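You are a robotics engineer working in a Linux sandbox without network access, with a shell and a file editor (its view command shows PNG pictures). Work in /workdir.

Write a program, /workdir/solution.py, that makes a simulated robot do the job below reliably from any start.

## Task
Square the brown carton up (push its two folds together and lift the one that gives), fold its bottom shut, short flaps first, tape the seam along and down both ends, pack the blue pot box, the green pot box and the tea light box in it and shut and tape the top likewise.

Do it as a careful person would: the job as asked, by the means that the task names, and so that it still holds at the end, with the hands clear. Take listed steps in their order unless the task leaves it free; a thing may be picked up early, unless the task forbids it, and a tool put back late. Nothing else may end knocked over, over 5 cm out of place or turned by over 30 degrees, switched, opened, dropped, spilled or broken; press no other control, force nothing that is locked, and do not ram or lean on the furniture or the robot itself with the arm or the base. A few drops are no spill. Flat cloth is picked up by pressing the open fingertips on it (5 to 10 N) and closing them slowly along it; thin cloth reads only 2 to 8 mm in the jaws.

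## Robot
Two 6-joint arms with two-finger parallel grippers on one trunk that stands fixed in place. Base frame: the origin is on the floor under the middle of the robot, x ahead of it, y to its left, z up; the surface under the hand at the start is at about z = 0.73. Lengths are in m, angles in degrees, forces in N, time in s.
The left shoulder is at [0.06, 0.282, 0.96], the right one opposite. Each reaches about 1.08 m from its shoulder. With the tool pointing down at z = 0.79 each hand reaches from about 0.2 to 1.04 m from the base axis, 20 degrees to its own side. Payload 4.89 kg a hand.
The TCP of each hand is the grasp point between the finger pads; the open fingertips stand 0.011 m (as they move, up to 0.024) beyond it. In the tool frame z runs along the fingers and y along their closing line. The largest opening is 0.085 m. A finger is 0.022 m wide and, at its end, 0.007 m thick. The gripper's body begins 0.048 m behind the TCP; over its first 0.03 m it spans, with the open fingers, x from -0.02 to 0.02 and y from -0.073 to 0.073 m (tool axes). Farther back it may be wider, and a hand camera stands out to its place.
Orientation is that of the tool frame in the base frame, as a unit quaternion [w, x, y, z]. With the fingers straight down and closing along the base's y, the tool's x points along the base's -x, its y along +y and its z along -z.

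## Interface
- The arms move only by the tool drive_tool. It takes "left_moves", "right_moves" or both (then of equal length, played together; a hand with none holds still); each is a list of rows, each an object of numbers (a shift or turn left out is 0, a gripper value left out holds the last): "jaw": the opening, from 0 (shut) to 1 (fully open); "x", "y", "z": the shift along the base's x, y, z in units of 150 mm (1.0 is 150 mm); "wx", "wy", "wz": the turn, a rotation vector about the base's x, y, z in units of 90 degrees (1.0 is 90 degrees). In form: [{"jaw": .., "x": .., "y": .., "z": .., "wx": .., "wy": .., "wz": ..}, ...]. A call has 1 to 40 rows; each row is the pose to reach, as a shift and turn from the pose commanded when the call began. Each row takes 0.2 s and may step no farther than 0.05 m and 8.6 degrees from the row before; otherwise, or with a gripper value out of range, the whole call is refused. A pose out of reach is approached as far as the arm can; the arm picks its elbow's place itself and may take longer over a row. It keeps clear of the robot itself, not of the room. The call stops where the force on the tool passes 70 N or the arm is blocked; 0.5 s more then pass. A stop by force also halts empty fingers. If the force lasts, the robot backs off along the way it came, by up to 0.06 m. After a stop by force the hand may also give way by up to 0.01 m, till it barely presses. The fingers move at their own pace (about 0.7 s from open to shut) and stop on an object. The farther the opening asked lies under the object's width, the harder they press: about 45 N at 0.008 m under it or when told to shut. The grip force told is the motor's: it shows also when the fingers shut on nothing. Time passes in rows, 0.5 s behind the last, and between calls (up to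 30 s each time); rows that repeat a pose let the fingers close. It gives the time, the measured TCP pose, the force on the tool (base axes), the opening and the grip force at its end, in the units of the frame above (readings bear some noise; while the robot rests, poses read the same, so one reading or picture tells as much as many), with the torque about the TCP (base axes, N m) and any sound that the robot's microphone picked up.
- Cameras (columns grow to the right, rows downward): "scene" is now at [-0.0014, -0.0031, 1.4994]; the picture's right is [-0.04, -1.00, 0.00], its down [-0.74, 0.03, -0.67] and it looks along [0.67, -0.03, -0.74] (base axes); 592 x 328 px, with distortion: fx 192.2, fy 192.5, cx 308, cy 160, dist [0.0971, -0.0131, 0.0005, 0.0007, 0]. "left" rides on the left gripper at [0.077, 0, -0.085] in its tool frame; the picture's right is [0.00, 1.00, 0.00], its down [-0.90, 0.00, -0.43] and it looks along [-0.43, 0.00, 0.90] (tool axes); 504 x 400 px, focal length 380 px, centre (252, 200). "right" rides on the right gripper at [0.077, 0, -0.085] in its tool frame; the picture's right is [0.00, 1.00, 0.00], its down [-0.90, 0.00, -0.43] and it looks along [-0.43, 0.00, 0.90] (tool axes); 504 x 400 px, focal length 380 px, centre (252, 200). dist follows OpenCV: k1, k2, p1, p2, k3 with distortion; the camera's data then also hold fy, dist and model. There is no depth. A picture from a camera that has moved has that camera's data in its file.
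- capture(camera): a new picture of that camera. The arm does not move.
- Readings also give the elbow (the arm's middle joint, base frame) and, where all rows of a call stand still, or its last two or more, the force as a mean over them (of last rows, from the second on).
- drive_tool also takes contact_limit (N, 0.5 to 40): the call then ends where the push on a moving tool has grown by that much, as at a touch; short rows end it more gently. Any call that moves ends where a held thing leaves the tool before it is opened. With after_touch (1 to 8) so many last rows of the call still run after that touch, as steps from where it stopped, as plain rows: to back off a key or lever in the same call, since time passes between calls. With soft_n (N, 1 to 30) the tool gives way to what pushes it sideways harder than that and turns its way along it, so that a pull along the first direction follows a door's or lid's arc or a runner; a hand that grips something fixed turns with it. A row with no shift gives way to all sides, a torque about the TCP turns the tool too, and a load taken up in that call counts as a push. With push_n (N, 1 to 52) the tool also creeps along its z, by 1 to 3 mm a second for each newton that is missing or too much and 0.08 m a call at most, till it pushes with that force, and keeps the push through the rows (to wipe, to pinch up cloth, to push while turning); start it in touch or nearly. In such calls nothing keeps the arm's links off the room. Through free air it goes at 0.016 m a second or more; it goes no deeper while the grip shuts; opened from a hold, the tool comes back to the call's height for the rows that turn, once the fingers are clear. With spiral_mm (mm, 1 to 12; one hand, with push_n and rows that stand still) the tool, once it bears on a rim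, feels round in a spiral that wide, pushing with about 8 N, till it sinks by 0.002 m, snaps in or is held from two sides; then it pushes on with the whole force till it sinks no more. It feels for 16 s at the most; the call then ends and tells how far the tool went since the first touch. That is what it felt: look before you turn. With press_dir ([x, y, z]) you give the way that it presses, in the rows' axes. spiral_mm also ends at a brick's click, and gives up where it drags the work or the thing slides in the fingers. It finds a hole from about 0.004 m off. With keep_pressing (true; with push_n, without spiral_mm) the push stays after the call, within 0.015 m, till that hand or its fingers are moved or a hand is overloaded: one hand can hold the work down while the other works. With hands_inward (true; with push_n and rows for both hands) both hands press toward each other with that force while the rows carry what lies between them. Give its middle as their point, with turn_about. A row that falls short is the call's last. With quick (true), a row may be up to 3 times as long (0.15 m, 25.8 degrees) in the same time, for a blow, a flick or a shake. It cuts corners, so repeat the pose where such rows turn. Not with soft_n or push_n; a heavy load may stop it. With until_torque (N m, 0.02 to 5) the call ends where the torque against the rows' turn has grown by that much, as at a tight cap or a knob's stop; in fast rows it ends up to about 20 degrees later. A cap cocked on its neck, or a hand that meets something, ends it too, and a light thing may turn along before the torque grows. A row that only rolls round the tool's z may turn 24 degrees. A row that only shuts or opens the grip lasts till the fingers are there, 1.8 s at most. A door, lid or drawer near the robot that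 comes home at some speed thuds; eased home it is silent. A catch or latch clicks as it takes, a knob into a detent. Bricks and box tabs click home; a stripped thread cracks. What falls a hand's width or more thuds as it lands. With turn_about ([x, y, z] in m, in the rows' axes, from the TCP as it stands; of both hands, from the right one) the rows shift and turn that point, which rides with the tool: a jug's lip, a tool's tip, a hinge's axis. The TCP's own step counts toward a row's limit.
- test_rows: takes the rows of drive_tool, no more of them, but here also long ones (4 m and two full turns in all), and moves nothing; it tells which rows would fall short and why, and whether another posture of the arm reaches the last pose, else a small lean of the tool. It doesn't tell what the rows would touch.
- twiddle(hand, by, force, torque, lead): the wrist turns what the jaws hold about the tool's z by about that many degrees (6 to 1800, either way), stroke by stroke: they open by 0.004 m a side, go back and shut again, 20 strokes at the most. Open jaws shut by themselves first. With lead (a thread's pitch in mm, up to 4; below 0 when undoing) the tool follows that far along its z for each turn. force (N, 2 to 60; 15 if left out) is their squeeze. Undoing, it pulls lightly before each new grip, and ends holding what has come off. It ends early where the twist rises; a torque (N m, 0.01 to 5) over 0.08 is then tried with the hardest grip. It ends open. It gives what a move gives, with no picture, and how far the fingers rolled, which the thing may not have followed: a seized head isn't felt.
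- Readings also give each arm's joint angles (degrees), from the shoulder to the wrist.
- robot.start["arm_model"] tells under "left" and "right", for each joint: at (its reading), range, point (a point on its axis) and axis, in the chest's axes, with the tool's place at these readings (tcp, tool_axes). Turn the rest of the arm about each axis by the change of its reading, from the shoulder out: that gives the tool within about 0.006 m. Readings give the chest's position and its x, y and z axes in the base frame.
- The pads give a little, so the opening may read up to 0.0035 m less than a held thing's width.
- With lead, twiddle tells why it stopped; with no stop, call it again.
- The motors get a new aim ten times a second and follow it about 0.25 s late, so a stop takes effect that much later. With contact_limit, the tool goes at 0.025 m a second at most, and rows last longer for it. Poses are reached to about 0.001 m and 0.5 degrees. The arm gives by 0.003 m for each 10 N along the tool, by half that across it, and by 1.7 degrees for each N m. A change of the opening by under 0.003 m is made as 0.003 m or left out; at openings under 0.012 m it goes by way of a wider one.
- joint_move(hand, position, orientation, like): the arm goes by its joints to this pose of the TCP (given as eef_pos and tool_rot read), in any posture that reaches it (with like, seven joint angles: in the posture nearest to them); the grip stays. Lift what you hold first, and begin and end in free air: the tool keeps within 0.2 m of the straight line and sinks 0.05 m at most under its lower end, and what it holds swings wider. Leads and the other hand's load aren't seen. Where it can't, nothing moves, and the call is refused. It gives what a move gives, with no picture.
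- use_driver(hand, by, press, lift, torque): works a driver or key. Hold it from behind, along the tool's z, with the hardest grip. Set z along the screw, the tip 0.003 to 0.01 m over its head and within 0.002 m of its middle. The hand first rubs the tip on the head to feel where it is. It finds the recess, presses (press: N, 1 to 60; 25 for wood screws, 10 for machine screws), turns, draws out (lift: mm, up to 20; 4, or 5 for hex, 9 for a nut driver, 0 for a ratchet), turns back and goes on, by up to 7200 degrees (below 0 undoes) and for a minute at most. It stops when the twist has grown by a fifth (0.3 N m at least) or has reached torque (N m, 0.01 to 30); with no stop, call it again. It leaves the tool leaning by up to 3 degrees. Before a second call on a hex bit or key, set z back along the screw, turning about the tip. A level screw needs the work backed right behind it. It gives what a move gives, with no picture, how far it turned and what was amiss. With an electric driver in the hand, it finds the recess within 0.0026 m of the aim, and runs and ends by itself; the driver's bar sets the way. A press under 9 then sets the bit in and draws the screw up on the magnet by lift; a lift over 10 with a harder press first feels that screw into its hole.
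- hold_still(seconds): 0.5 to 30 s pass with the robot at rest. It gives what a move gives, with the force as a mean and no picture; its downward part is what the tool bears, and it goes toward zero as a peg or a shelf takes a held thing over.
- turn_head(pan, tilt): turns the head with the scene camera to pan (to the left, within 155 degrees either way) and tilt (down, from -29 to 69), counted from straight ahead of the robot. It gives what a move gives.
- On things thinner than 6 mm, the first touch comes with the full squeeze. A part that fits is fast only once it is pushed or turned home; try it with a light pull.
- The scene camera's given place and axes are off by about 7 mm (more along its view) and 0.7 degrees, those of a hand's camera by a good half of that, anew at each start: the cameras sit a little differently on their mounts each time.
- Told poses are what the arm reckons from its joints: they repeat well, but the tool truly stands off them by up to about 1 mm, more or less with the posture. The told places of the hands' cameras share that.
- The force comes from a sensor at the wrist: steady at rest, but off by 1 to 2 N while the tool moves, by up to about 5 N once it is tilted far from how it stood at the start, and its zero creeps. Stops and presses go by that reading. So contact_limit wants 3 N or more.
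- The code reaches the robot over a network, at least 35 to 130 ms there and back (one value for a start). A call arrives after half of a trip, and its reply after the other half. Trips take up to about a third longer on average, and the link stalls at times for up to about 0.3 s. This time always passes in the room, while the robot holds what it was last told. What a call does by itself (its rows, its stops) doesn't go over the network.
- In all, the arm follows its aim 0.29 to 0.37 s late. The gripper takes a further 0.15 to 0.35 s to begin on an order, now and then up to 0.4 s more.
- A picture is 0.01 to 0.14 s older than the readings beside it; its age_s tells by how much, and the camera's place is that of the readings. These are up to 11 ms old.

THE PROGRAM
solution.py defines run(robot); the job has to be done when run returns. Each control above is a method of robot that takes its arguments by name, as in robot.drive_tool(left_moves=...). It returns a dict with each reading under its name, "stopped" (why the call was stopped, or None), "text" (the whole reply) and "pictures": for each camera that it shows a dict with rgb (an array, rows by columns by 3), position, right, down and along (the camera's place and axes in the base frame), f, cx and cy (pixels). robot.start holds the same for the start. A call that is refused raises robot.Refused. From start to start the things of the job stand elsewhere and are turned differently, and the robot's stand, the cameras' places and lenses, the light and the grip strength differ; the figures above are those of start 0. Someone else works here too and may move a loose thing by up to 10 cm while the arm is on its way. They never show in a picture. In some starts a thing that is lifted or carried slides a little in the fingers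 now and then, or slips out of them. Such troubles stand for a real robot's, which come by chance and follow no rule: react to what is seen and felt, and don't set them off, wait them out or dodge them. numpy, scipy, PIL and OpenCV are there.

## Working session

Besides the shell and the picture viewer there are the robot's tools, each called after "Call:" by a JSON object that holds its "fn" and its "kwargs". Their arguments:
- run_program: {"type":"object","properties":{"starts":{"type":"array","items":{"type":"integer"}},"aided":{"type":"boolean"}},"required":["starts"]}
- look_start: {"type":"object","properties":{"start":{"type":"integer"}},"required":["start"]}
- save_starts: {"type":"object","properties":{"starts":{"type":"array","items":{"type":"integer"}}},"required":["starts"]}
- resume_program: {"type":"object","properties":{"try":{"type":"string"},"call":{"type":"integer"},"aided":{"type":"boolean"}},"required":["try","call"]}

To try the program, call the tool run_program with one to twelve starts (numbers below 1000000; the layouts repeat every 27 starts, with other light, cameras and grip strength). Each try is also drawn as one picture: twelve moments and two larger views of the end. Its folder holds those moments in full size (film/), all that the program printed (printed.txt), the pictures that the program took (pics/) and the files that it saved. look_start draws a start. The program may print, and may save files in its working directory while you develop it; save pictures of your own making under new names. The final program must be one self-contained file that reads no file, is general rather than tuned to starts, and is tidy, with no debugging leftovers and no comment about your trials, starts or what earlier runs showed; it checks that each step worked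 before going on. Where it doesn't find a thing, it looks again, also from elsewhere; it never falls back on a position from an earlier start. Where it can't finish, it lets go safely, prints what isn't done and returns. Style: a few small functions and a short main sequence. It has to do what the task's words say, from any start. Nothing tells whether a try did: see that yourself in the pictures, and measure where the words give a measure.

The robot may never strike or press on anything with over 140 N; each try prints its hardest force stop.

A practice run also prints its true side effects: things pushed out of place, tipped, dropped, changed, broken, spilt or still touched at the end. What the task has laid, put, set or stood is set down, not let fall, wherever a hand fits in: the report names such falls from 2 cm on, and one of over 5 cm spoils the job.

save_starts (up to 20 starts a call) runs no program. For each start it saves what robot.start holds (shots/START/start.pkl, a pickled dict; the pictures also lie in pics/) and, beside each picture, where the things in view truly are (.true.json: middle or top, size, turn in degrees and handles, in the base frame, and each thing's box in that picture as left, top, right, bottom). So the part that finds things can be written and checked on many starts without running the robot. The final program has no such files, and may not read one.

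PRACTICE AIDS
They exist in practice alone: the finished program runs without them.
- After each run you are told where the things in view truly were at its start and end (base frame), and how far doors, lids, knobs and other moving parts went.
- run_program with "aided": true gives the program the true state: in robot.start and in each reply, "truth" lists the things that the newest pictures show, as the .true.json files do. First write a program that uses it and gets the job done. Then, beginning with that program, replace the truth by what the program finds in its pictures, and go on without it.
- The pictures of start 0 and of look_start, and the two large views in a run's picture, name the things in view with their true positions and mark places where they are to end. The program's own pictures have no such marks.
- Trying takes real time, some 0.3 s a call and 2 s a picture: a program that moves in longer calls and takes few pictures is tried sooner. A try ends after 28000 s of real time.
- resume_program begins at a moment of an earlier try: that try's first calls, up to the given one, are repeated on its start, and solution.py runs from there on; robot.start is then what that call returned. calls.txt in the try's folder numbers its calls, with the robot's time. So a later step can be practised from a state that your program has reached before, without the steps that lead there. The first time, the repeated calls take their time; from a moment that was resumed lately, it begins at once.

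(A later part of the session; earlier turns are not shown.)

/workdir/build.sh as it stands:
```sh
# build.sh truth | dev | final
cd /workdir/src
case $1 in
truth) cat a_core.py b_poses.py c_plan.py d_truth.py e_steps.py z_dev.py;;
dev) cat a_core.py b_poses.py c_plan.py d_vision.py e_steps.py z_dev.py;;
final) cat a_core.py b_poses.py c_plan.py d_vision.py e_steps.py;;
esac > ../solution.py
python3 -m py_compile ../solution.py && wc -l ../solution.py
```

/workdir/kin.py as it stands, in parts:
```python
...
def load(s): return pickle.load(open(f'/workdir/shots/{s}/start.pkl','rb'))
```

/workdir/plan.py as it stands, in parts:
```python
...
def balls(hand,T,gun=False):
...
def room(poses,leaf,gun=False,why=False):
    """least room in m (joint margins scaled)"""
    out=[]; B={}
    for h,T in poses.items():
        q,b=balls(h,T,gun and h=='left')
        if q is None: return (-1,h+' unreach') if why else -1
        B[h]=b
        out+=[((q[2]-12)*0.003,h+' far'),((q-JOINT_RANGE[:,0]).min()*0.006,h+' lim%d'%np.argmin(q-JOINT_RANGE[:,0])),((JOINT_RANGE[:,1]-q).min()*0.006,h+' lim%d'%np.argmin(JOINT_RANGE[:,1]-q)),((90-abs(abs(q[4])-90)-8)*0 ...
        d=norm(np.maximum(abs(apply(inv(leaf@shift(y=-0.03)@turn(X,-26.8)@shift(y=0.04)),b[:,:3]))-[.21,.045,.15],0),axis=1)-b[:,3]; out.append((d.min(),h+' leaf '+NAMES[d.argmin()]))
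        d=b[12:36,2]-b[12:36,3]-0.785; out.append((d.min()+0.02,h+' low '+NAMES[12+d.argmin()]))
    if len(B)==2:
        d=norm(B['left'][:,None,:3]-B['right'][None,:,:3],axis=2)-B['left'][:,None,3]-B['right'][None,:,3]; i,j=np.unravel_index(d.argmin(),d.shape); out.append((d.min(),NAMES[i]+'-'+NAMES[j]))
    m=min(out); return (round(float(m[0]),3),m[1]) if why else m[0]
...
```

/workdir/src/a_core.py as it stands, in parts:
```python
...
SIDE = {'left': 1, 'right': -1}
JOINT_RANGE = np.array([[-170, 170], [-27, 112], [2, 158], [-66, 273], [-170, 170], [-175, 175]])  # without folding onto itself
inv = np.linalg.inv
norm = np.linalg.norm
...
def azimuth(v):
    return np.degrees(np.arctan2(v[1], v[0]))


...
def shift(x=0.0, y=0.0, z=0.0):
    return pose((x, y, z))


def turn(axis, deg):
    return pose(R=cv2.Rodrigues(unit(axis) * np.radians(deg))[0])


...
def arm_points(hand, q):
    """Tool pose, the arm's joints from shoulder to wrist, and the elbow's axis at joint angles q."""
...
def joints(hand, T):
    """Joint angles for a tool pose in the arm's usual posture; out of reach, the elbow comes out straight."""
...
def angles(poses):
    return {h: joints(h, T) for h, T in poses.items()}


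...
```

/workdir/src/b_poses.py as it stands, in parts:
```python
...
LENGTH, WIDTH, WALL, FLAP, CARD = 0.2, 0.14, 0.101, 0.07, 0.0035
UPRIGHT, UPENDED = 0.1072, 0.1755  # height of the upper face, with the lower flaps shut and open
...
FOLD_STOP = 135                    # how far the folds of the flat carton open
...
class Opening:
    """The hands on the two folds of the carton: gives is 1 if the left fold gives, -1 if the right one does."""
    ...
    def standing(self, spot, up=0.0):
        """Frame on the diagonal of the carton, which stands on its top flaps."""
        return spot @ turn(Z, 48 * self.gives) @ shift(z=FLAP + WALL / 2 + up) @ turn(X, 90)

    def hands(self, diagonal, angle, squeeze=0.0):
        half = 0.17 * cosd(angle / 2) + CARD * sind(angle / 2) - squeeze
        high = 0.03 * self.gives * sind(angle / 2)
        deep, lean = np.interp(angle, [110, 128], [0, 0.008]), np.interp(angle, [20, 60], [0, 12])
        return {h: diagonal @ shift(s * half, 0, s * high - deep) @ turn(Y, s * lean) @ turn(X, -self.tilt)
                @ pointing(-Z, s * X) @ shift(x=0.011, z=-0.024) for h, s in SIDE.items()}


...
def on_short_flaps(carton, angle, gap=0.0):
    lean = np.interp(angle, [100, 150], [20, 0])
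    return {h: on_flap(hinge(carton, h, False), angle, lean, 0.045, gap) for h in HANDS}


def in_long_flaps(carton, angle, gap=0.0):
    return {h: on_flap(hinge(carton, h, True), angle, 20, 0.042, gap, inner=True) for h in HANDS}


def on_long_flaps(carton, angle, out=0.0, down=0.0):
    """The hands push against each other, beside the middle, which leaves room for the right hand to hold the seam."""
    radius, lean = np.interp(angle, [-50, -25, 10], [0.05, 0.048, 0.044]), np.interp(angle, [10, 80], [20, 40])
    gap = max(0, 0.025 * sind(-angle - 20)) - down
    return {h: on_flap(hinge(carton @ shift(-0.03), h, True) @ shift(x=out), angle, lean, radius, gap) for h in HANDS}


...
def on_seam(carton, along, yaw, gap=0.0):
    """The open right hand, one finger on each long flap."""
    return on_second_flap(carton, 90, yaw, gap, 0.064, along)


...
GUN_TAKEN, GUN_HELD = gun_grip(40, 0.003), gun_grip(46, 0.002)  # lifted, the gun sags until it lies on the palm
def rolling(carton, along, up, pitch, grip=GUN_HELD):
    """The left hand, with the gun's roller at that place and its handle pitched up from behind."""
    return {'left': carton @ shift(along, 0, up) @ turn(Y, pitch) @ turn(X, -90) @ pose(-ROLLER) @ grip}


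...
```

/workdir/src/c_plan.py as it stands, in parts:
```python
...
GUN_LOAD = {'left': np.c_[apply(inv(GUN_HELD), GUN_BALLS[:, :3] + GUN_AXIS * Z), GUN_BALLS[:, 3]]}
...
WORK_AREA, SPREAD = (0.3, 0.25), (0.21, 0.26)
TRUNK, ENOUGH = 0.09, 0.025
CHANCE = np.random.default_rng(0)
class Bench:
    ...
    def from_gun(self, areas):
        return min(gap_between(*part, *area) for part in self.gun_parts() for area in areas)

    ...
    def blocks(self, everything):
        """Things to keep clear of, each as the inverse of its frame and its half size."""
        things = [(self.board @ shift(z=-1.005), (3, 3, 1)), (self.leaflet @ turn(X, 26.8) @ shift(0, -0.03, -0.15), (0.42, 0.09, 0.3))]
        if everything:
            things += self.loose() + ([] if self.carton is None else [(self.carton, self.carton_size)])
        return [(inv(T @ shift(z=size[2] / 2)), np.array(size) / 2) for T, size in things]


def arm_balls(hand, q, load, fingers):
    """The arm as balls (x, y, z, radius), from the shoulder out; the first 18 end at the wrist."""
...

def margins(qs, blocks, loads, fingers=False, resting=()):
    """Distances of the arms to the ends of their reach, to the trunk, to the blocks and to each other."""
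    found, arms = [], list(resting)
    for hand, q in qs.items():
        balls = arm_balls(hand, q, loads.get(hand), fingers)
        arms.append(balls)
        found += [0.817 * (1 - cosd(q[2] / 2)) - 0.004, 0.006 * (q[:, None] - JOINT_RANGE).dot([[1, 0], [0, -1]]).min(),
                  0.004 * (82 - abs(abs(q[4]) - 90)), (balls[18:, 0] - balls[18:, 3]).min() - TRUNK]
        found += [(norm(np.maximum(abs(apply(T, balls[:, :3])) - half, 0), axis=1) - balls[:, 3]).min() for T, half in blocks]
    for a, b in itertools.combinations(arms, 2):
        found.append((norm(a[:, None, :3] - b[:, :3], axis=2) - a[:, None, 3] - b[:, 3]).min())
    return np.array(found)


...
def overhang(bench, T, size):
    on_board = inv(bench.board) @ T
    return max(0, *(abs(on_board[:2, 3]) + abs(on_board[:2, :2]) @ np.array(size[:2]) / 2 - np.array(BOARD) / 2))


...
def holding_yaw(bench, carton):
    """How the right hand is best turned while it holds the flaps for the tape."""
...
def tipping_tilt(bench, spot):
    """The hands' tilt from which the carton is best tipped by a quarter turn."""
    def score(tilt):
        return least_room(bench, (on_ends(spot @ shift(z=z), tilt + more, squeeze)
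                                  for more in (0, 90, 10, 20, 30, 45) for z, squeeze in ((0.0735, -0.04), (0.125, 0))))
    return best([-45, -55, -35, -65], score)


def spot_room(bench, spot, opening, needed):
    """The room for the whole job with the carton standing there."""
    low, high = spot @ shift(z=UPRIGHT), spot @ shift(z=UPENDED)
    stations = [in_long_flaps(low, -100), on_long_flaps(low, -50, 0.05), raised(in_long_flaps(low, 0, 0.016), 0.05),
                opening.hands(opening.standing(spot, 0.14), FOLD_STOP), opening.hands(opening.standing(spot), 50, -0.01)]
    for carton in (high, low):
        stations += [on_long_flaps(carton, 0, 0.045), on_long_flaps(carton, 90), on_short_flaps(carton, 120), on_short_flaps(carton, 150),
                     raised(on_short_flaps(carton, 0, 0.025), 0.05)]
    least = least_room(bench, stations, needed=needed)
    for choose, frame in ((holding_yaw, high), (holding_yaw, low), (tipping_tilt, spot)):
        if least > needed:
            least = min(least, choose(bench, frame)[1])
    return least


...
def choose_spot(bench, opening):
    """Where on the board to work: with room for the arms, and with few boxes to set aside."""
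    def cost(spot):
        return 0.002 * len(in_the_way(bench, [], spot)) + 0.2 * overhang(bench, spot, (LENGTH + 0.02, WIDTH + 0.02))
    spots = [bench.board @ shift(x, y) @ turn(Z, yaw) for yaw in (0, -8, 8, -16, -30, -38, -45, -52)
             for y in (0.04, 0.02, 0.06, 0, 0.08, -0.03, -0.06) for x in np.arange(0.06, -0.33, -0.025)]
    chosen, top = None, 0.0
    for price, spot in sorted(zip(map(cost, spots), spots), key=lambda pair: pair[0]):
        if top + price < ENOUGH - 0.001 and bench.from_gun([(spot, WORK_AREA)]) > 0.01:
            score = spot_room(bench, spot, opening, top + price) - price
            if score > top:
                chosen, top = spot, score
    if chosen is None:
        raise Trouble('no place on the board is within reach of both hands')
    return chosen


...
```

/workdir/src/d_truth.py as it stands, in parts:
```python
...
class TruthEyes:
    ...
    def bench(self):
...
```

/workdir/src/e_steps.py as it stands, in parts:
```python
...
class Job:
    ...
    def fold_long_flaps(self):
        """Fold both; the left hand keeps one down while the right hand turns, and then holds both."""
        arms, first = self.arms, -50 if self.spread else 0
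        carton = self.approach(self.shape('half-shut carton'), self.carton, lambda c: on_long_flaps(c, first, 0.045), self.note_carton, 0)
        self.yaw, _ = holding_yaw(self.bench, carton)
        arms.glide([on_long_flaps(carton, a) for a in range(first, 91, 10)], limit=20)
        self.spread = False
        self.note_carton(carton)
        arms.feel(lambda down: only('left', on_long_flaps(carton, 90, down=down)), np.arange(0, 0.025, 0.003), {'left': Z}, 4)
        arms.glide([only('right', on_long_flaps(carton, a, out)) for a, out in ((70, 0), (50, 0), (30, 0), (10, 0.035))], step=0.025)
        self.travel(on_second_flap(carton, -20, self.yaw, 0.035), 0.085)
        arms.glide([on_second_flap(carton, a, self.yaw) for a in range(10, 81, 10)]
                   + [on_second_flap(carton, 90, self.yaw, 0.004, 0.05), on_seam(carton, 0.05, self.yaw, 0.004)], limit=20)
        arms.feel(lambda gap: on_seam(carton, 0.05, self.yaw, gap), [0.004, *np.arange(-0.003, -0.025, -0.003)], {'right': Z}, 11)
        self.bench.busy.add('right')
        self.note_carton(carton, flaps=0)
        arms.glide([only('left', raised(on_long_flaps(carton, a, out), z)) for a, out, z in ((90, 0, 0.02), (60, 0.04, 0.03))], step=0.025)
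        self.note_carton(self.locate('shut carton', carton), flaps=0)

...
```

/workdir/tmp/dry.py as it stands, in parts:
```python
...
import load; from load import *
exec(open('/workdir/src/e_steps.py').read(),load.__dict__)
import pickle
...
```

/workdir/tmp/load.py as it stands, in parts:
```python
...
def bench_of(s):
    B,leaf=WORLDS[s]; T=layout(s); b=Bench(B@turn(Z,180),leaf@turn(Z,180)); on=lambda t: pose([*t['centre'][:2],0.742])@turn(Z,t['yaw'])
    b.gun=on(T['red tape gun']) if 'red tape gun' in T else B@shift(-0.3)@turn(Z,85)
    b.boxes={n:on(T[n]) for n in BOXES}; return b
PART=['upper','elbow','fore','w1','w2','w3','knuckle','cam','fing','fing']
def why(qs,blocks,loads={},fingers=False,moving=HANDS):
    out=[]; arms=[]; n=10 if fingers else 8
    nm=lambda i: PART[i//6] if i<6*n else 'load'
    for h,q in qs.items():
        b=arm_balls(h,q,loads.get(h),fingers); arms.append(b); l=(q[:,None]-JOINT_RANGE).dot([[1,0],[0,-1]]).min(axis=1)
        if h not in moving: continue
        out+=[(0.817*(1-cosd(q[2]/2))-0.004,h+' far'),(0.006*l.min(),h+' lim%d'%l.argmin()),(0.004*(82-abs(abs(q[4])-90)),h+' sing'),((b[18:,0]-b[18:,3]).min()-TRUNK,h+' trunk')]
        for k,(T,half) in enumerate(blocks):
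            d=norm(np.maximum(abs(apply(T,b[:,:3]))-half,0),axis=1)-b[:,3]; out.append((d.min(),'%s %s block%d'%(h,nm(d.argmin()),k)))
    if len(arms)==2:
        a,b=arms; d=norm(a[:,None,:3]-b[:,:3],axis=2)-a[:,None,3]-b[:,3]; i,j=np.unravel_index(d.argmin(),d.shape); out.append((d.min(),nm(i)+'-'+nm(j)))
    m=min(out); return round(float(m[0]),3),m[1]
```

```bash
cd /workdir && python3 - <<'EOF'
p='tmp/load.py'; s=open(p).read()
s=s.replace("nm=lambda i: PART[i%n] if i<6*n else 'load'","nm=lambda i: PART[i//6] if i<6*n else 'load'")
s=s.replace("h+' sing')]","h+' sing'),((b[18:,0]-b[18:,3]).min()-TRUNK,h+' trunk')]")
open(p,'w').write(s)
EOF
cat > tmp/t9.py <<'EOF'
import sys; sys.path.insert(0,'/workdir/tmp')
import load; from load import *
b=bench_of(1); op=Opening(1,30)
JR=JOINT_RANGE.copy()
load.TRUNK=-1; JOINT_RANGE[1,0]=-95; JOINT_RANGE[2,1]=164
spot=choose_spot(b,op); print(spot[:3,3],azimuth(spot[:3,0]),(inv(b.board)@spot)[:3,3], spot_room(b,spot,op,-1))
load.TRUNK=0.09; JOINT_RANGE[:]=JR
low,high=spot@shift(z=UPRIGHT),spot@shift(z=UPENDED)
S={'inlong':in_long_flaps(low,-100),'onlong-50':on_long_flaps(low,-50,0.05),'st':op.hands(op.standing(spot,0.14),FOLD_STOP),'st2':op.hands(op.standing(spot),50,-0.01)}
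for n,c in (('hi',high),('lo',low)):
    S.update({n+'l0':on_long_flaps(c,0,0.045),n+'l90':on_long_flaps(c,90),n+'s120':on_short_flaps(c,120),n+'s150':on_short_flaps(c,150)})
    print(holding_yaw(b,c))
print(tipping_tilt(b,spot))
for k,v in S.items(): print(k,why(angles(v),b.blocks(False)),angles(v))
EOF
python3 tmp/t9.py
```

```text
[0.482 0.159 0.742] 52.00000000000001 [-0.315 -0.06   0.   ] 0.020403359399485142
(20, np.float64(-0.02541922044101977))
(20, np.float64(-0.025419220441019796))
(-55, np.float64(-0.014344378607987707))
inlong (0.033, 'left lim2') {'left': array([  0.637,  -8.301, 152.54 , 160.373,  78.021, -35.659]), 'right': array([  27.579,   40.719,   76.122,  108.283,   71.855, -115.79 ])}
onlong-50 (-0.024, 'left lim1') {'left': array([ -3.686, -30.937, 159.157, 143.426,  76.852, -39.924]), 'right': array([  22.029,   38.156,   77.231,  105.081,   72.765, -121.537])}
st (0.04, 'right far') {'left': array([ -3.557,  28.725,  77.842,  47.892,  74.099, -80.534]), 'right': array([ 28.087,  52.254,  37.964,  33.931,  64.269, -73.844])}
st2 (0.064, 'left w3 block1') {'left': array([-11.457,  34.049,  91.917,  66.182,  83.472, -86.212]), 'right': array([ 21.505,  54.774,  53.747,  50.17 ,  72.34 , -79.408])}
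hil0 (-0.026, 'left lim1') {'left': array([  3.9  , -31.308, 142.683, 128.147,  78.945, -32.466]), 'right': array([  25.297,   31.554,   72.761,   95.026,   72.209, -118.16 ])}
hil90 (0.049, 'left lim2') {'left': array([  6.696,  -7.235, 149.867, 178.271,  70.489, -24.978]), 'right': array([  26.984,   34.134,   78.365,   92.963,   54.374, -121.348])}
his120 (0.083, 'w3-w3') {'left': array([   4.649,    9.832,  112.605,  115.772,   79.999, -123.935]), 'right': array([ 41.549,  22.876, 100.411, 135.093,  87.839, -10.227])}
his150 (0.032, 'w2-w2') {'left': array([   9.065,   10.301,  116.498,  126.798,   90.   , -118.935]), 'right': array([ 42.28 ,  27.43 ,  92.213, 119.642,  90.   ,  -9.72 ])}
lol0 (0.024, 'left lim1') {'left': array([  3.9  , -23.056, 150.643, 144.36 ,  78.945, -32.466]), 'right': array([  25.297,   34.593,   78.368,  103.672,   72.209, -118.16 ])}
lol90 (0.026, 'left lim2') {'left': array([  6.696,  10.202, 153.636, 199.477,  70.489, -24.978]), 'right': array([  26.984,   38.315,   82.36 ,  101.138,   54.374, -121.348])}
los120 (0.083, 'w3-w3') {'left': array([   4.649,   16.056,  117.12 ,  126.511,   79.999, -123.935]), 'right': array([ 41.549,  28.662, 103.829, 144.298,  87.839, -10.227])}
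los150 (0.032, 'w2-w2') {'left': array([   9.065,   17.359,  120.486,  137.845,   90.   , -118.935]), 'right': array([ 42.28 ,  32.59 ,  95.726, 128.316,  90.   ,  -9.72 ])}
```

```bash
cd /workdir && cat > tmp/t9.py <<'EOF'
import sys,pickle,re; sys.path.insert(0,'/workdir/tmp')
import load; from load import *
out,q0=pickle.load(open('runs/038_start4/probe.pkl','rb'))
def feats(hand,q):
    b=arm_balls(hand,q,None,True); T,(base,elbow,w1,w2,w3),side=arm_points(hand,q)
    def seg(a,c,P):
        t=np.clip((P[:,:3]-a)@(c-a)/((c-a)@(c-a)),0,1); return (norm(P[:,:3]-a-t[:,None]*(c-a),axis=1)-P[:,3]).min()
    P=b[18:]; s=SIDE[hand]
    return np.array([seg(base-0.138*side,elbow-0.138*side,P), seg(base-0.16*Z,base,P), seg(base,base-0.16*side,P), seg(np.array([0,0,0.8]),np.array([0,0,1.5]),P),(P[:,0]-P[:,3]).min()])
free=[];hit=[]
for hand,qs,text in out:
    m=re.search(r'\(row (\d+): ([^;]*);',text); n=int(m.group(1))-1 if m else 40
    free+=[feats(hand,q) for q in qs[max(0,n-4):n]]
    if m and 'body' in m.group(2): hit.append((qs[n],feats(hand,qs[n]),feats(hand,qs[n-1])))
free=np.array(free); print('free mins',np.sort(free,axis=0)[:12])
for h in hit: print(h[0].round(0),h[1],h[2])
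print('037',feats('left',np.array([1.7,-10.5,159.2,146,83.2,-36.4])))
for q in ([ -3.686, -30.937, 159.157, 143.426,  76.852, -39.924],[  3.9  , -31.308, 142.683, 128.147,  78.945, -32.466],[4.123,-4.913,145.069,155.092,76.546,-41.093]): print(feats('left',np.array(q)))
EOF
python3 tmp/t9.py
```

```text
free mins [[ 0.071  0.086  0.069 -0.037 -0.098]
 [ 0.075  0.087  0.07  -0.036 -0.091]
 [ 0.076  0.091  0.07  -0.035 -0.084]
 [ 0.077  0.091  0.072 -0.034 -0.077]
 [ 0.078  0.093  0.073 -0.031 -0.072]
 [ 0.078  0.094  0.074 -0.031 -0.068]
 [ 0.079  0.095  0.075 -0.03  -0.068]
 [ 0.079  0.095  0.076 -0.03  -0.066]
 [ 0.08   0.099  0.077 -0.03  -0.065]
 [ 0.083  0.1    0.078 -0.03  -0.065]
 [ 0.083  0.1    0.078 -0.029 -0.065]
 [ 0.083  0.1    0.079 -0.029 -0.065]]
[-54. -25. 160. 135. 118.  57.] [0.07  0.104 0.088 0.41  0.06 ] [0.077 0.112 0.096 0.415 0.065]
[-53. -42. 146.  96.  95. 130.] [0.113 0.174 0.113 0.405 0.059] [0.118 0.177 0.118 0.407 0.064]
[-59. -44. 118.  60.  98. 127.] [0.162 0.204 0.168 0.405 0.041] [0.169 0.209 0.174 0.41  0.05 ]
[ 42. -48. 154. 106.  89. -29.] [ 0.079  0.117  0.073  0.181 -0.046] [ 0.085  0.122  0.08   0.179 -0.04 ]
[  1. -55. 143.  81. 111. -23.] [0.097 0.112 0.084 0.255 0.037] [0.106 0.121 0.094 0.258 0.047]
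[-27. -57. 146.  88.  81. -72.] [0.089 0.136 0.081 0.291 0.041] [0.095 0.141 0.088 0.294 0.046]
[-53. -48. 125.  71.  79. 127.] [0.164 0.243 0.157 0.381 0.043] [0.169 0.251 0.163 0.386 0.049]
[-81. -41. 140.  84.  95. 101.] [0.095 0.148 0.094 0.481 0.014] [0.103 0.153 0.102 0.485 0.018]
[ -35.  -60.  156.   99.  110. -171.] [0.101 0.105 0.093 0.294 0.024] [0.107 0.109 0.099 0.297 0.028]
[-64. -43. 156. 104.  86. -62.] [0.089 0.112 0.086 0.408 0.031] [0.095 0.116 0.09  0.41  0.035]
[-111.  -46.  152.   93.   98. -126.] [ 0.09   0.099  0.074  0.438 -0.026] [ 0.094  0.106  0.078  0.445 -0.025]
[  -4.  -31.  160.  132.   76. -106.] [0.069 0.103 0.088 0.276 0.086] [0.076 0.111 0.095 0.28  0.093]
[ -88.  -30.  138.   74.  108. -110.] [0.114 0.082 0.071 0.499 0.004] [0.118 0.091 0.08  0.507 0.01 ]
[  1. -51. 135.  71. 100. 124.] [0.074 0.126 0.07  0.26  0.054] [0.084 0.132 0.08  0.263 0.063]
[ 16. -32. 154. 102. 116.  -5.] [0.09  0.079 0.061 0.246 0.062] [0.095 0.087 0.069 0.247 0.068]
[ 20. -27. 159. 123. 115. 139.] [0.077 0.109 0.097 0.241 0.042] [0.084 0.117 0.105 0.241 0.05 ]
[-48. -41. 146.  82.  99.  51.] [0.082 0.089 0.063 0.399 0.069] [0.089 0.094 0.07  0.401 0.074]
[-63. -58. 131.  63.  68.  17.] [0.1   0.2   0.091 0.35  0.007] [0.106 0.203 0.098 0.353 0.011]
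[-88. -35. 142.  81. 114.  60.] [0.104 0.082 0.081 0.506 0.002] [0.112 0.091 0.09  0.515 0.006]
[-63. -55. 142. 102.  92.  31.] [0.146 0.19  0.145 0.38  0.021] [0.154 0.198 0.153 0.385 0.025]
[-66. -50. 153.  97. 119.  -6.] [0.098 0.079 0.065 0.4   0.023] [0.102 0.086 0.072 0.401 0.027]
[ 83.   3.  93. 104. 115. 167.] [ 0.325  0.516  0.5   -0.034 -0.067] [ 0.325  0.516  0.5   -0.029 -0.056]
[-24. -11. 160. 138. 125.  42.] [0.072 0.107 0.09  0.353 0.122] [0.078 0.114 0.097 0.356 0.129]
[ 80.   2.  78.  87. 113.  22.] [ 0.325  0.551  0.543 -0.038 -0.05 ] [ 0.325  0.55   0.541 -0.036 -0.042]
[-29. -49. 135.  69.  94.  64.] [0.074 0.111 0.064 0.325 0.069] [0.083 0.118 0.074 0.328 0.078]
[-118.  -64.  137.   65.   76.  -33.] [0.072 0.164 0.069 0.367 0.003] [ 0.083  0.17   0.081  0.375 -0.002]
[-115.  -48.  129.   53.   84.   58.] [ 0.064  0.157  0.081  0.435 -0.031] [ 0.071  0.157  0.084  0.444 -0.032]
[-76. -43. 141.  77.  72.  26.] [0.082 0.171 0.076 0.465 0.022] [0.09  0.176 0.085 0.467 0.028]
[ 82. -11.  94.  84. 126. -14.] [ 0.324  0.454  0.454 -0.033 -0.072] [ 0.324  0.455  0.455 -0.034 -0.066]
[ 62.  19. 123. 143.  87. 120.] [0.263 0.348 0.324 0.073 0.065] [0.265 0.351 0.327 0.083 0.075]
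[-111.  -37.  133.   61.   78.  -88.] [ 0.074  0.16   0.067  0.495 -0.048] [ 0.08   0.166  0.073  0.503 -0.045]
[-51. -20. 160. 137. 120. -50.] [0.071 0.106 0.089 0.412 0.071] [0.078 0.113 0.096 0.417 0.077]
[ 30. -59. 159. 113.  90.  80.] [ 0.083  0.113  0.097  0.167 -0.05 ] [ 0.09   0.121  0.102  0.169 -0.044]
[-105.  -34.  147.   84.   70.  -51.] [ 0.071  0.14   0.071  0.49  -0.032] [ 0.079  0.144  0.079  0.498 -0.03 ]
[  38.  -41.  149.   95.  106. -142.] [ 0.136  0.11   0.107  0.187 -0.01 ] [ 0.142  0.116  0.112  0.19  -0.003]
[ 83.  20. 117. 129. 113. -31.] [ 0.282  0.382  0.361 -0.037 -0.07 ] [ 0.283  0.384  0.363 -0.028 -0.062]
[-113.  -59.  137.   68.  113.  -24.] [ 0.089  0.086  0.06   0.389 -0.008] [ 0.095  0.095  0.07   0.397 -0.01 ]
[-35. -70. 126.  49.  84.  59.] [ 0.077  0.169  0.099  0.216 -0.057] [ 0.083  0.17   0.105  0.221 -0.051]
[ -75.  -48.  134.   65.  102. -123.] [0.1   0.092 0.071 0.438 0.018] [0.103 0.099 0.078 0.441 0.023]
[-15. -58. 145.  76.  83. -21.] [0.064 0.13  0.065 0.269 0.045] [0.075 0.137 0.075 0.272 0.053]
037 [0.073 0.109 0.09  0.282 0.115]
[0.074 0.11  0.091 0.278 0.092]
[0.171 0.221 0.203 0.285 0.129]
[0.158 0.205 0.181 0.322 0.199]
```

```bash
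cd /workdir && sed -i 's/\[-27, 112\], \[2, 158\]/[-38, 112], [2, 158]/; s/\[\[-170, 170\], \[-38/[[-60, 100], [-38/' src/a_core.py && sed -i 's/TRUNK, ENOUGH = 0.09/TRUNK, ENOUGH = 0.08/' src/c_plan.py && grep -n JOINT_RANGE src/a_core.py && python3 tmp/dry.py 1 && python3 tmp/dry.py mirror 1 4
```

```text
11:JOINT_RANGE = np.array([[-60, 100], [-38, 112], [2, 158], [-66, 273], [-170, 170], [-175, 175]])  # without folding onto itself
start 1 calls 3 pics 1 sim 6 s cpu 5  TROUBLE no place on the board is within reach of both hands at ['make_room', 'choose_spot']
start 1 calls 3 pics 1 sim 6 s cpu 4  TROUBLE no place on the board is within reach of both hands at ['make_room', 'choose_spot']
      route ['run', 'shut_and_tape', 'run_tape'] 1.5 s 6 131 128
start 4 calls 312 pics 34 sim 630 s cpu 9 
      pack_boxes>pack>place>travel (0.002, 'right load block5')
```

```bash
cd /workdir && cat > tmp/t9.py <<'EOF'
import sys; sys.path.insert(0,'/workdir/tmp')
import load; from load import *
b=bench_of(1); op=Opening(1,30); print(b.board[:3,3],azimuth(b.board[:3,0]),b.leaflet[:3,3],b.gun[:3,3])
def rep(spot):
    low,high=spot@shift(z=UPRIGHT),spot@shift(z=UPENDED)
    S={'inlong':in_long_flaps(low,-100),'onlong-50':on_long_flaps(low,-50,0.05),'st':op.hands(op.standing(spot,0.14),FOLD_STOP),'st2':op.hands(op.standing(spot),50,-0.01)}
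    R=[]
    for n,c in (('hi',high),('lo',low)):
        S.update({n+'l0':on_long_flaps(c,0,0.045),n+'l90':on_long_flaps(c,90),n+'s120':on_short_flaps(c,120),n+'s150':on_short_flaps(c,150)})
        yaw=20
        f,s=on_seam(c,0.05,yaw),on_seam(c,-0.045,yaw)
        for k,v in dict(t1={**rolling(c,0.124,-0.046,145),**s},t2={**rolling(c,-0.15,-0.046,70),**f},t3={**rolling(c,-0.04,0.009,70),**f},t4={**rolling(c,0.085,0.011,120),**s},t5={**rolling(c,0.16,0.03,130),**s}).items():
            R.append((why(angles(v),b.blocks(False),GUN_LOAD),n+k))
    for t in (-45,-55,-65,-35):
        pass
    R.append(((round(tipping_tilt(b,spot)[1],3),''),'tip'))
    R+=[(why(angles(v),b.blocks(False)),k) for k,v in S.items()]
    return sorted(R)[:3]
res=[]
for yaw in (-16,-30,-38,-45,-52):
  for y in (0,-0.03,-0.06,-0.09):
    for x in np.arange(-0.2,-0.36,-0.03):
        spot=b.board@shift(x,y)@turn(Z,yaw); r=rep(spot); res.append((r[0][0][0],yaw,y,round(x,2),round(overhang(b,spot,(LENGTH,WIDTH)),3),r))
for r in sorted(res,reverse=True)[:14]: print(r)
EOF
python3 tmp/t9.py
```

```text
[0.422 0.474 0.742] 90.00000000000001 [0.766 0.366 0.863] [0.42  0.777 0.742]
(np.float64(0.012), -38, -0.09, np.float64(-0.35), np.float64(0.052), [((np.float64(0.012), ''), 'tip'), ((0.014, 'left trunk'), 'hit2'), ((0.014, 'left trunk'), 'lot2')])
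(0.011, -38, -0.09, np.float64(-0.32), np.float64(0.042), [((0.011, 'left trunk'), 'hit2'), ((0.011, 'left trunk'), 'lot2'), ((0.012, 'left lim2'), 'onlong-50')])
(0.009, -30, -0.09, np.float64(-0.35), np.float64(0.052), [((0.009, 'right far'), 'st'), ((0.013, 'w3-elbow'), 'hit2'), ((0.025, ''), 'tip')])
(0.002, -30, -0.06, np.float64(-0.35), np.float64(0.052), [((0.002, 'left trunk'), 'onlong-50'), ((0.008, 'left trunk'), 'hit2'), ((0.008, 'left trunk'), 'lot2')])
(-0.003, -45, -0.09, np.float64(-0.32), np.float64(0.045), [((-0.003, 'left trunk'), 'hit2'), ((-0.003, 'left trunk'), 'lot2'), ((np.float64(-0.002), ''), 'tip')])
(-0.004, -30, -0.06, np.float64(-0.32), np.float64(0.022), [((-0.004, 'left lim2'), 'onlong-50'), ((0.005, 'left trunk'), 'hit2'), ((0.005, 'left trunk'), 'lot2')])
(np.float64(-0.004), -45, -0.09, np.float64(-0.35), np.float64(0.05), [((np.float64(-0.004), ''), 'tip'), ((-0.0, 'left trunk'), 'hit2'), ((-0.0, 'left trunk'), 'lot2')])
(np.float64(-0.007), -38, -0.09, np.float64(-0.29), np.float64(0.042), [((np.float64(-0.007), ''), 'tip'), ((0.003, 'right far'), 'st'), ((0.004, 'left lim2'), 'onlong-50')])
(-0.01, -45, -0.09, np.float64(-0.26), np.float64(0.045), [((-0.01, 'left trunk'), 'hit2'), ((-0.01, 'left trunk'), 'lot2'), ((np.float64(-0.005), ''), 'tip')])
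(-0.011, -52, -0.09, np.float64(-0.35), np.float64(0.047), [((-0.011, 'left trunk'), 'hit2'), ((-0.011, 'left trunk'), 'lot2'), ((-0.007, 'left w3 block1'), 'st2')])
(-0.012, -30, -0.09, np.float64(-0.23), np.float64(0.036), [((-0.012, 'left lim2'), 'onlong-50'), ((-0.012, 'right lim2'), 'st'), ((-0.012, 'right lim2'), 'st2')])
(-0.012, -30, -0.09, np.float64(-0.26), np.float64(0.036), [((-0.012, 'right lim2'), 'st'), ((-0.012, 'right lim2'), 'st2'), ((-0.007, 'left lim2'), 'onlong-50')])
(-0.012, -30, -0.09, np.float64(-0.29), np.float64(0.036), [((-0.012, 'right lim2'), 'st'), ((0.001, 'left lim2'), 'onlong-50'), ((0.007, 'right far'), 'st2')])
(-0.012, -30, -0.09, np.float64(-0.32), np.float64(0.036), [((-0.012, 'right lim2'), 'st'), ((0.013, 'left lim2'), 'onlong-50'), ((0.022, 'right far'), 'st2')])
```

```bash
cd /workdir && python3 - <<'EOF'
p='src/c_plan.py'; s=open(p).read()
s=s.replace("(balls[18:, 0] - balls[18:, 3]).min() - TRUNK]","from_trunk(*balls[18:].T)]")
s=s.replace("TRUNK, ENOUGH = 0.08, 0.025","ENOUGH = 0.025")
s=s.replace('''def margins(''','''def from_trunk(x, y, z, radius):
    """The trunk is a beam with a shoulder at each end; over its middle there is more room."""
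    return (x - radius - np.where((z > 1) & (abs(y) < 0.2), 0, 0.07)).min()


def margins(''')
open(p,'w').write(s)
p='tmp/load.py'; s=open(p).read()
s=s.replace("(b[18:,0]-b[18:,3]).min()-TRUNK","from_trunk(*b[18:].T)")
open(p,'w').write(s)
EOF
python3 tmp/t9.py | cut -c1-220 | sed 's/np.float64//g'; python3 tmp/dry.py 1
```

```text
[0.422 0.474 0.742] 90.00000000000001 [0.766 0.366 0.863] [0.42  0.777 0.742]
((0.022), -38, -0.09, (-0.35), (0.052), [(((0.022), ''), 'tip'), ((0.023, 'left lim2'), 'onlong-50'), ((0.025, 'load-knuckle'), 'hit3')])
(0.012, -38, -0.09, (-0.32), (0.042), [((0.012, 'left lim2'), 'onlong-50'), (((0.015), ''), 'tip'), ((0.02, 'right far'), 'st')])
(0.011, -30, -0.06, (-0.35), (0.052), [((0.011, 'left lim2'), 'onlong-50'), (((0.02), ''), 'tip'), ((0.025, 'load-knuckle'), 'hit3')])
(0.009, -30, -0.09, (-0.35), (0.052), [((0.009, 'right far'), 'st'), ((0.013, 'w3-elbow'), 'hit2'), ((0.025, ''), 'tip')])
((0.003), -38, -0.06, (-0.35), (0.052), [(((0.003), ''), 'tip'), ((0.005, 'left lim2'), 'onlong-50'), ((0.025, 'load-knuckle'), 'hit3')])
((-0.002), -45, -0.09, (-0.32), (0.045), [(((-0.002), ''), 'tip'), ((0.012, 'left w3 block1'), 'st2'), ((0.019, 'left lim2'), 'onlong-50')])
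((-0.003), -52, -0.06, (-0.29), (0.017), [(((-0.003), ''), 'tip'), ((0.001, 'left trunk'), 'hit2'), ((0.001, 'left trunk'), 'lot2')])
(-0.004, -30, -0.06, (-0.32), (0.022), [((-0.004, 'left lim2'), 'onlong-50'), ((0.015, 'right far'), 'st'), (((0.022), ''), 'tip')])
(-0.004, -45, -0.06, (-0.29), (0.015), [((-0.004, 'left lim2'), 'onlong-50'), (((-0.0), ''), 'tip'), ((0.013, 'left lim2'), 'lol90')])
(-0.004, -45, -0.09, (-0.23), (0.045), [((-0.004, 'left trunk'), 'hit2'), ((-0.004, 'left trunk'), 'lot2'), ((-0.003, 'right far'), 'st')])
((-0.004), -45, -0.09, (-0.35), (0.05), [(((-0.004), ''), 'tip'), ((0.014, 'left w3 block1'), 'st2'), ((0.025, 'load-knuckle'), 'hit3')])
((-0.005), -45, -0.06, (-0.35), (0.05), [(((-0.005), ''), 'tip'), ((0.008, 'left lim2'), 'onlong-50'), ((0.025, 'load-knuckle'), 'hit3')])
((-0.005), -45, -0.09, (-0.26), (0.045), [(((-0.005), ''), 'tip'), ((0.009, 'left w3 block1'), 'st2'), ((0.012, 'left lim2'), 'onlong-50')])
(-0.005, -52, -0.03, (-0.32), (0.017), [((-0.005, 'left lim1'), 'onlong-50'), (((-0.004), ''), 'tip'), ((0.005, 'left lim2'), 'lol90')])
start 1 calls 3 pics 1 sim 6 s cpu 4  TROUBLE no place on the board is within reach of both hands at ['make_room', 'choose_spot']
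```

```bash
cd /workdir && python3 - <<'EOF'
p='src/c_plan.py'; s=open(p).read()
old=s[s.index("    spots = [bench.board @ shift(x, y) @ turn(Z, yaw) for yaw in (0, -8"):s.index("    if chosen is None:")]
new='''    spots = [bench.board @ shift(x, y) @ turn(Z, yaw) for yaw in (0, -8, 8, -16, -26, -32, -38, -45)
             for y in (0.04, 0.02, 0.06, 0, 0.08, -0.03, -0.055, -0.075) for x in np.arange(0.06, -0.34, -0.022)]
    chosen, top = None, -0.02
    for price, spot in sorted(zip(map(cost, spots), spots), key=lambda pair: pair[0]):
        needed = max(0, top + price)
        if needed < ENOUGH - 0.001 and bench.from_gun([(spot, WORK_AREA)]) > 0.01:
            room = spot_room(bench, spot, opening, needed)
            if room > needed:
                chosen, top = spot, room - price
'''
s=s.replace(old,new).replace("on_long_flaps(low, -50, 0.05)","on_long_flaps(low, -50, 0.035)").replace("on_long_flaps(carton, 0, 0.045)","on_long_flaps(carton, 0, 0.035)")
open(p,'w').write(s)
p='src/e_steps.py'; s=open(p).read()
s=s.replace("on_long_flaps(c, first, 0.045)","on_long_flaps(c, first, 0.035)")
open(p,'w').write(s)
EOF
sed -i 's/\[2, 158\]/[2, 159]/' src/a_core.py; python3 tmp/dry.py 1; cat > tmp/t8.py <<'EOF'
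import sys; sys.path.insert(0,'/workdir/tmp')
import load; from load import *
b=bench_of(1); op=Opening(1,30)
spot=choose_spot(b,op); print(spot[:3,3],azimuth(spot[:3,0]),(inv(b.board)@spot)[:3,3], spot_room(b,spot,op,-1),overhang(b,spot,(LENGTH,WIDTH)))
EOF
python3 tmp/t8.py
```

```text
start 1 calls 359 pics 39 sim 720 s cpu 20 
      take_gun>approach>travel (-0.23, 'left lim0')
      take_gun (-0.221, 'left lim0')
      take_gun>wait (-0.175, 'left lim0')
      run_tape>travel (-0.15, 'left lim0')
      return_gun>travel (-0.193, 'left lim0')
      return_gun>feel (-0.193, 'left lim0')
      return_gun (-0.255, 'left lim0')
      turn_over>approach>travel (-0.238, 'left lim0')
      pack_boxes>pack>place>travel (0.002, 'left load block5')
      rest>travel (-0.234, 'left lim0')
[0.497 0.138 0.742] 58.00000000000001 [-0.336 -0.075  0.   ] 0.019212474579926066 0.037899158111966924
```

```bash
cd /workdir && sed -i 's/\[\[-60, 100\], \[-38/[[-170, 170], [-38/' src/a_core.py; python3 tmp/dry.py 1; cat > tmp/t8.py <<'EOF'
import sys; sys.path.insert(0,'/workdir/tmp')
import load; from load import *
b=bench_of(1); print(b.gun)
for z in (0,-0.09): print(angles({'left':b.gun@GUN_TAKEN@shift(z=z)}), arm_points('left',joints('left',b.gun@GUN_TAKEN@shift(z=z)))[1])
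EOF
python3 tmp/t8.py; python3 -c "
import json,glob
for f in glob.glob('/workdir/shots/1/pics/*.true.json'): print(f,[ (t['name'],t.get('centre'),t.get('yaw')) for t in (lambda j: j['things'] if isinstance(j,dict) else j)(json.load(open(f))) if 'gun' in t['name']])"
```

```text
start 1 calls 358 pics 39 sim 720 s cpu 15 
      take_gun>approach>travel (-0.108, 'left trunk')
      take_gun (-0.102, 'left trunk')
      take_gun>wait (-0.068, 'left trunk')
      run_tape>travel (-0.051, 'left trunk')
      return_gun>travel (-0.081, 'left trunk')
      return_gun>feel (-0.081, 'left trunk')
      return_gun (-0.125, 'left trunk')
      turn_over>approach>travel (-0.116, 'left trunk')
      pack_boxes>pack>place>travel (0.002, 'left load block5')
      rest>travel (-0.112, 'left trunk')
[[ 0.996  0.087  0.     0.42 ]
 [-0.087  0.996  0.     0.777]
 [ 0.     0.     1.     0.742]
 [ 0.     0.     0.     1.   ]]
{'left': array([-89.136,  24.166, 143.081, 163.783,  50.125,  84.607])} (array([0.06, 0.42, 0.96]), array([0.063, 0.594, 1.348]), array([0.064, 0.68 , 0.965]), array([0.197, 0.678, 0.965]), array([0.199, 0.778, 0.959]))
{'left': array([-98.401,   6.214, 142.525, 137.734,  51.297,  72.723])} (array([0.06, 0.42, 0.96]), array([0.053, 0.466, 1.383]), array([0.024, 0.667, 1.047]), array([0.155, 0.686, 1.047]), array([0.141, 0.783, 1.028]))
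/workdir/shots/1/pics/000_scene.true.json [('red tape gun', [0.42, 0.777, 0.771], -5.0)]
/workdir/shots/1/pics/000_right.true.json [('red tape gun', [0.42, 0.777, 0.771], -5.0)]
/workdir/shots/1/pics/000_left.true.json [('red tape gun', [0.42, 0.777, 0.771], -5.0)]
```

```bash
cd /workdir && python3 - <<'EOF'
p='src/c_plan.py'; s=open(p).read()
s=s.replace("return (x - radius - np.where((z > 1) & (abs(y) < 0.2), 0, 0.07)).min()","return (np.maximum(x - np.where((z > 1) & (abs(y) < 0.2), 0, 0.07), abs(y) - 0.52) - radius).min()")
open(p,'w').write(s)
EOF
python3 tmp/dry.py 1 0 2; bash build.sh truth
```

```text
      route ['run', 'shut_and_tape', 'run_tape'] 1.7 s 5 169 149
start 1 calls 358 pics 39 sim 719 s cpu 18 
      pack_boxes>pack>place>travel (0.002, 'left load block5')
start 0 calls 357 pics 39 sim 716 s cpu 13 
      pack_boxes>pack>place>travel (0.002, 'left load block5')
start 2 calls 297 pics 32 sim 605 s cpu 10 
      pack_boxes>pack>place>travel (0.002, 'right load block5')
1147 ../solution.py
```

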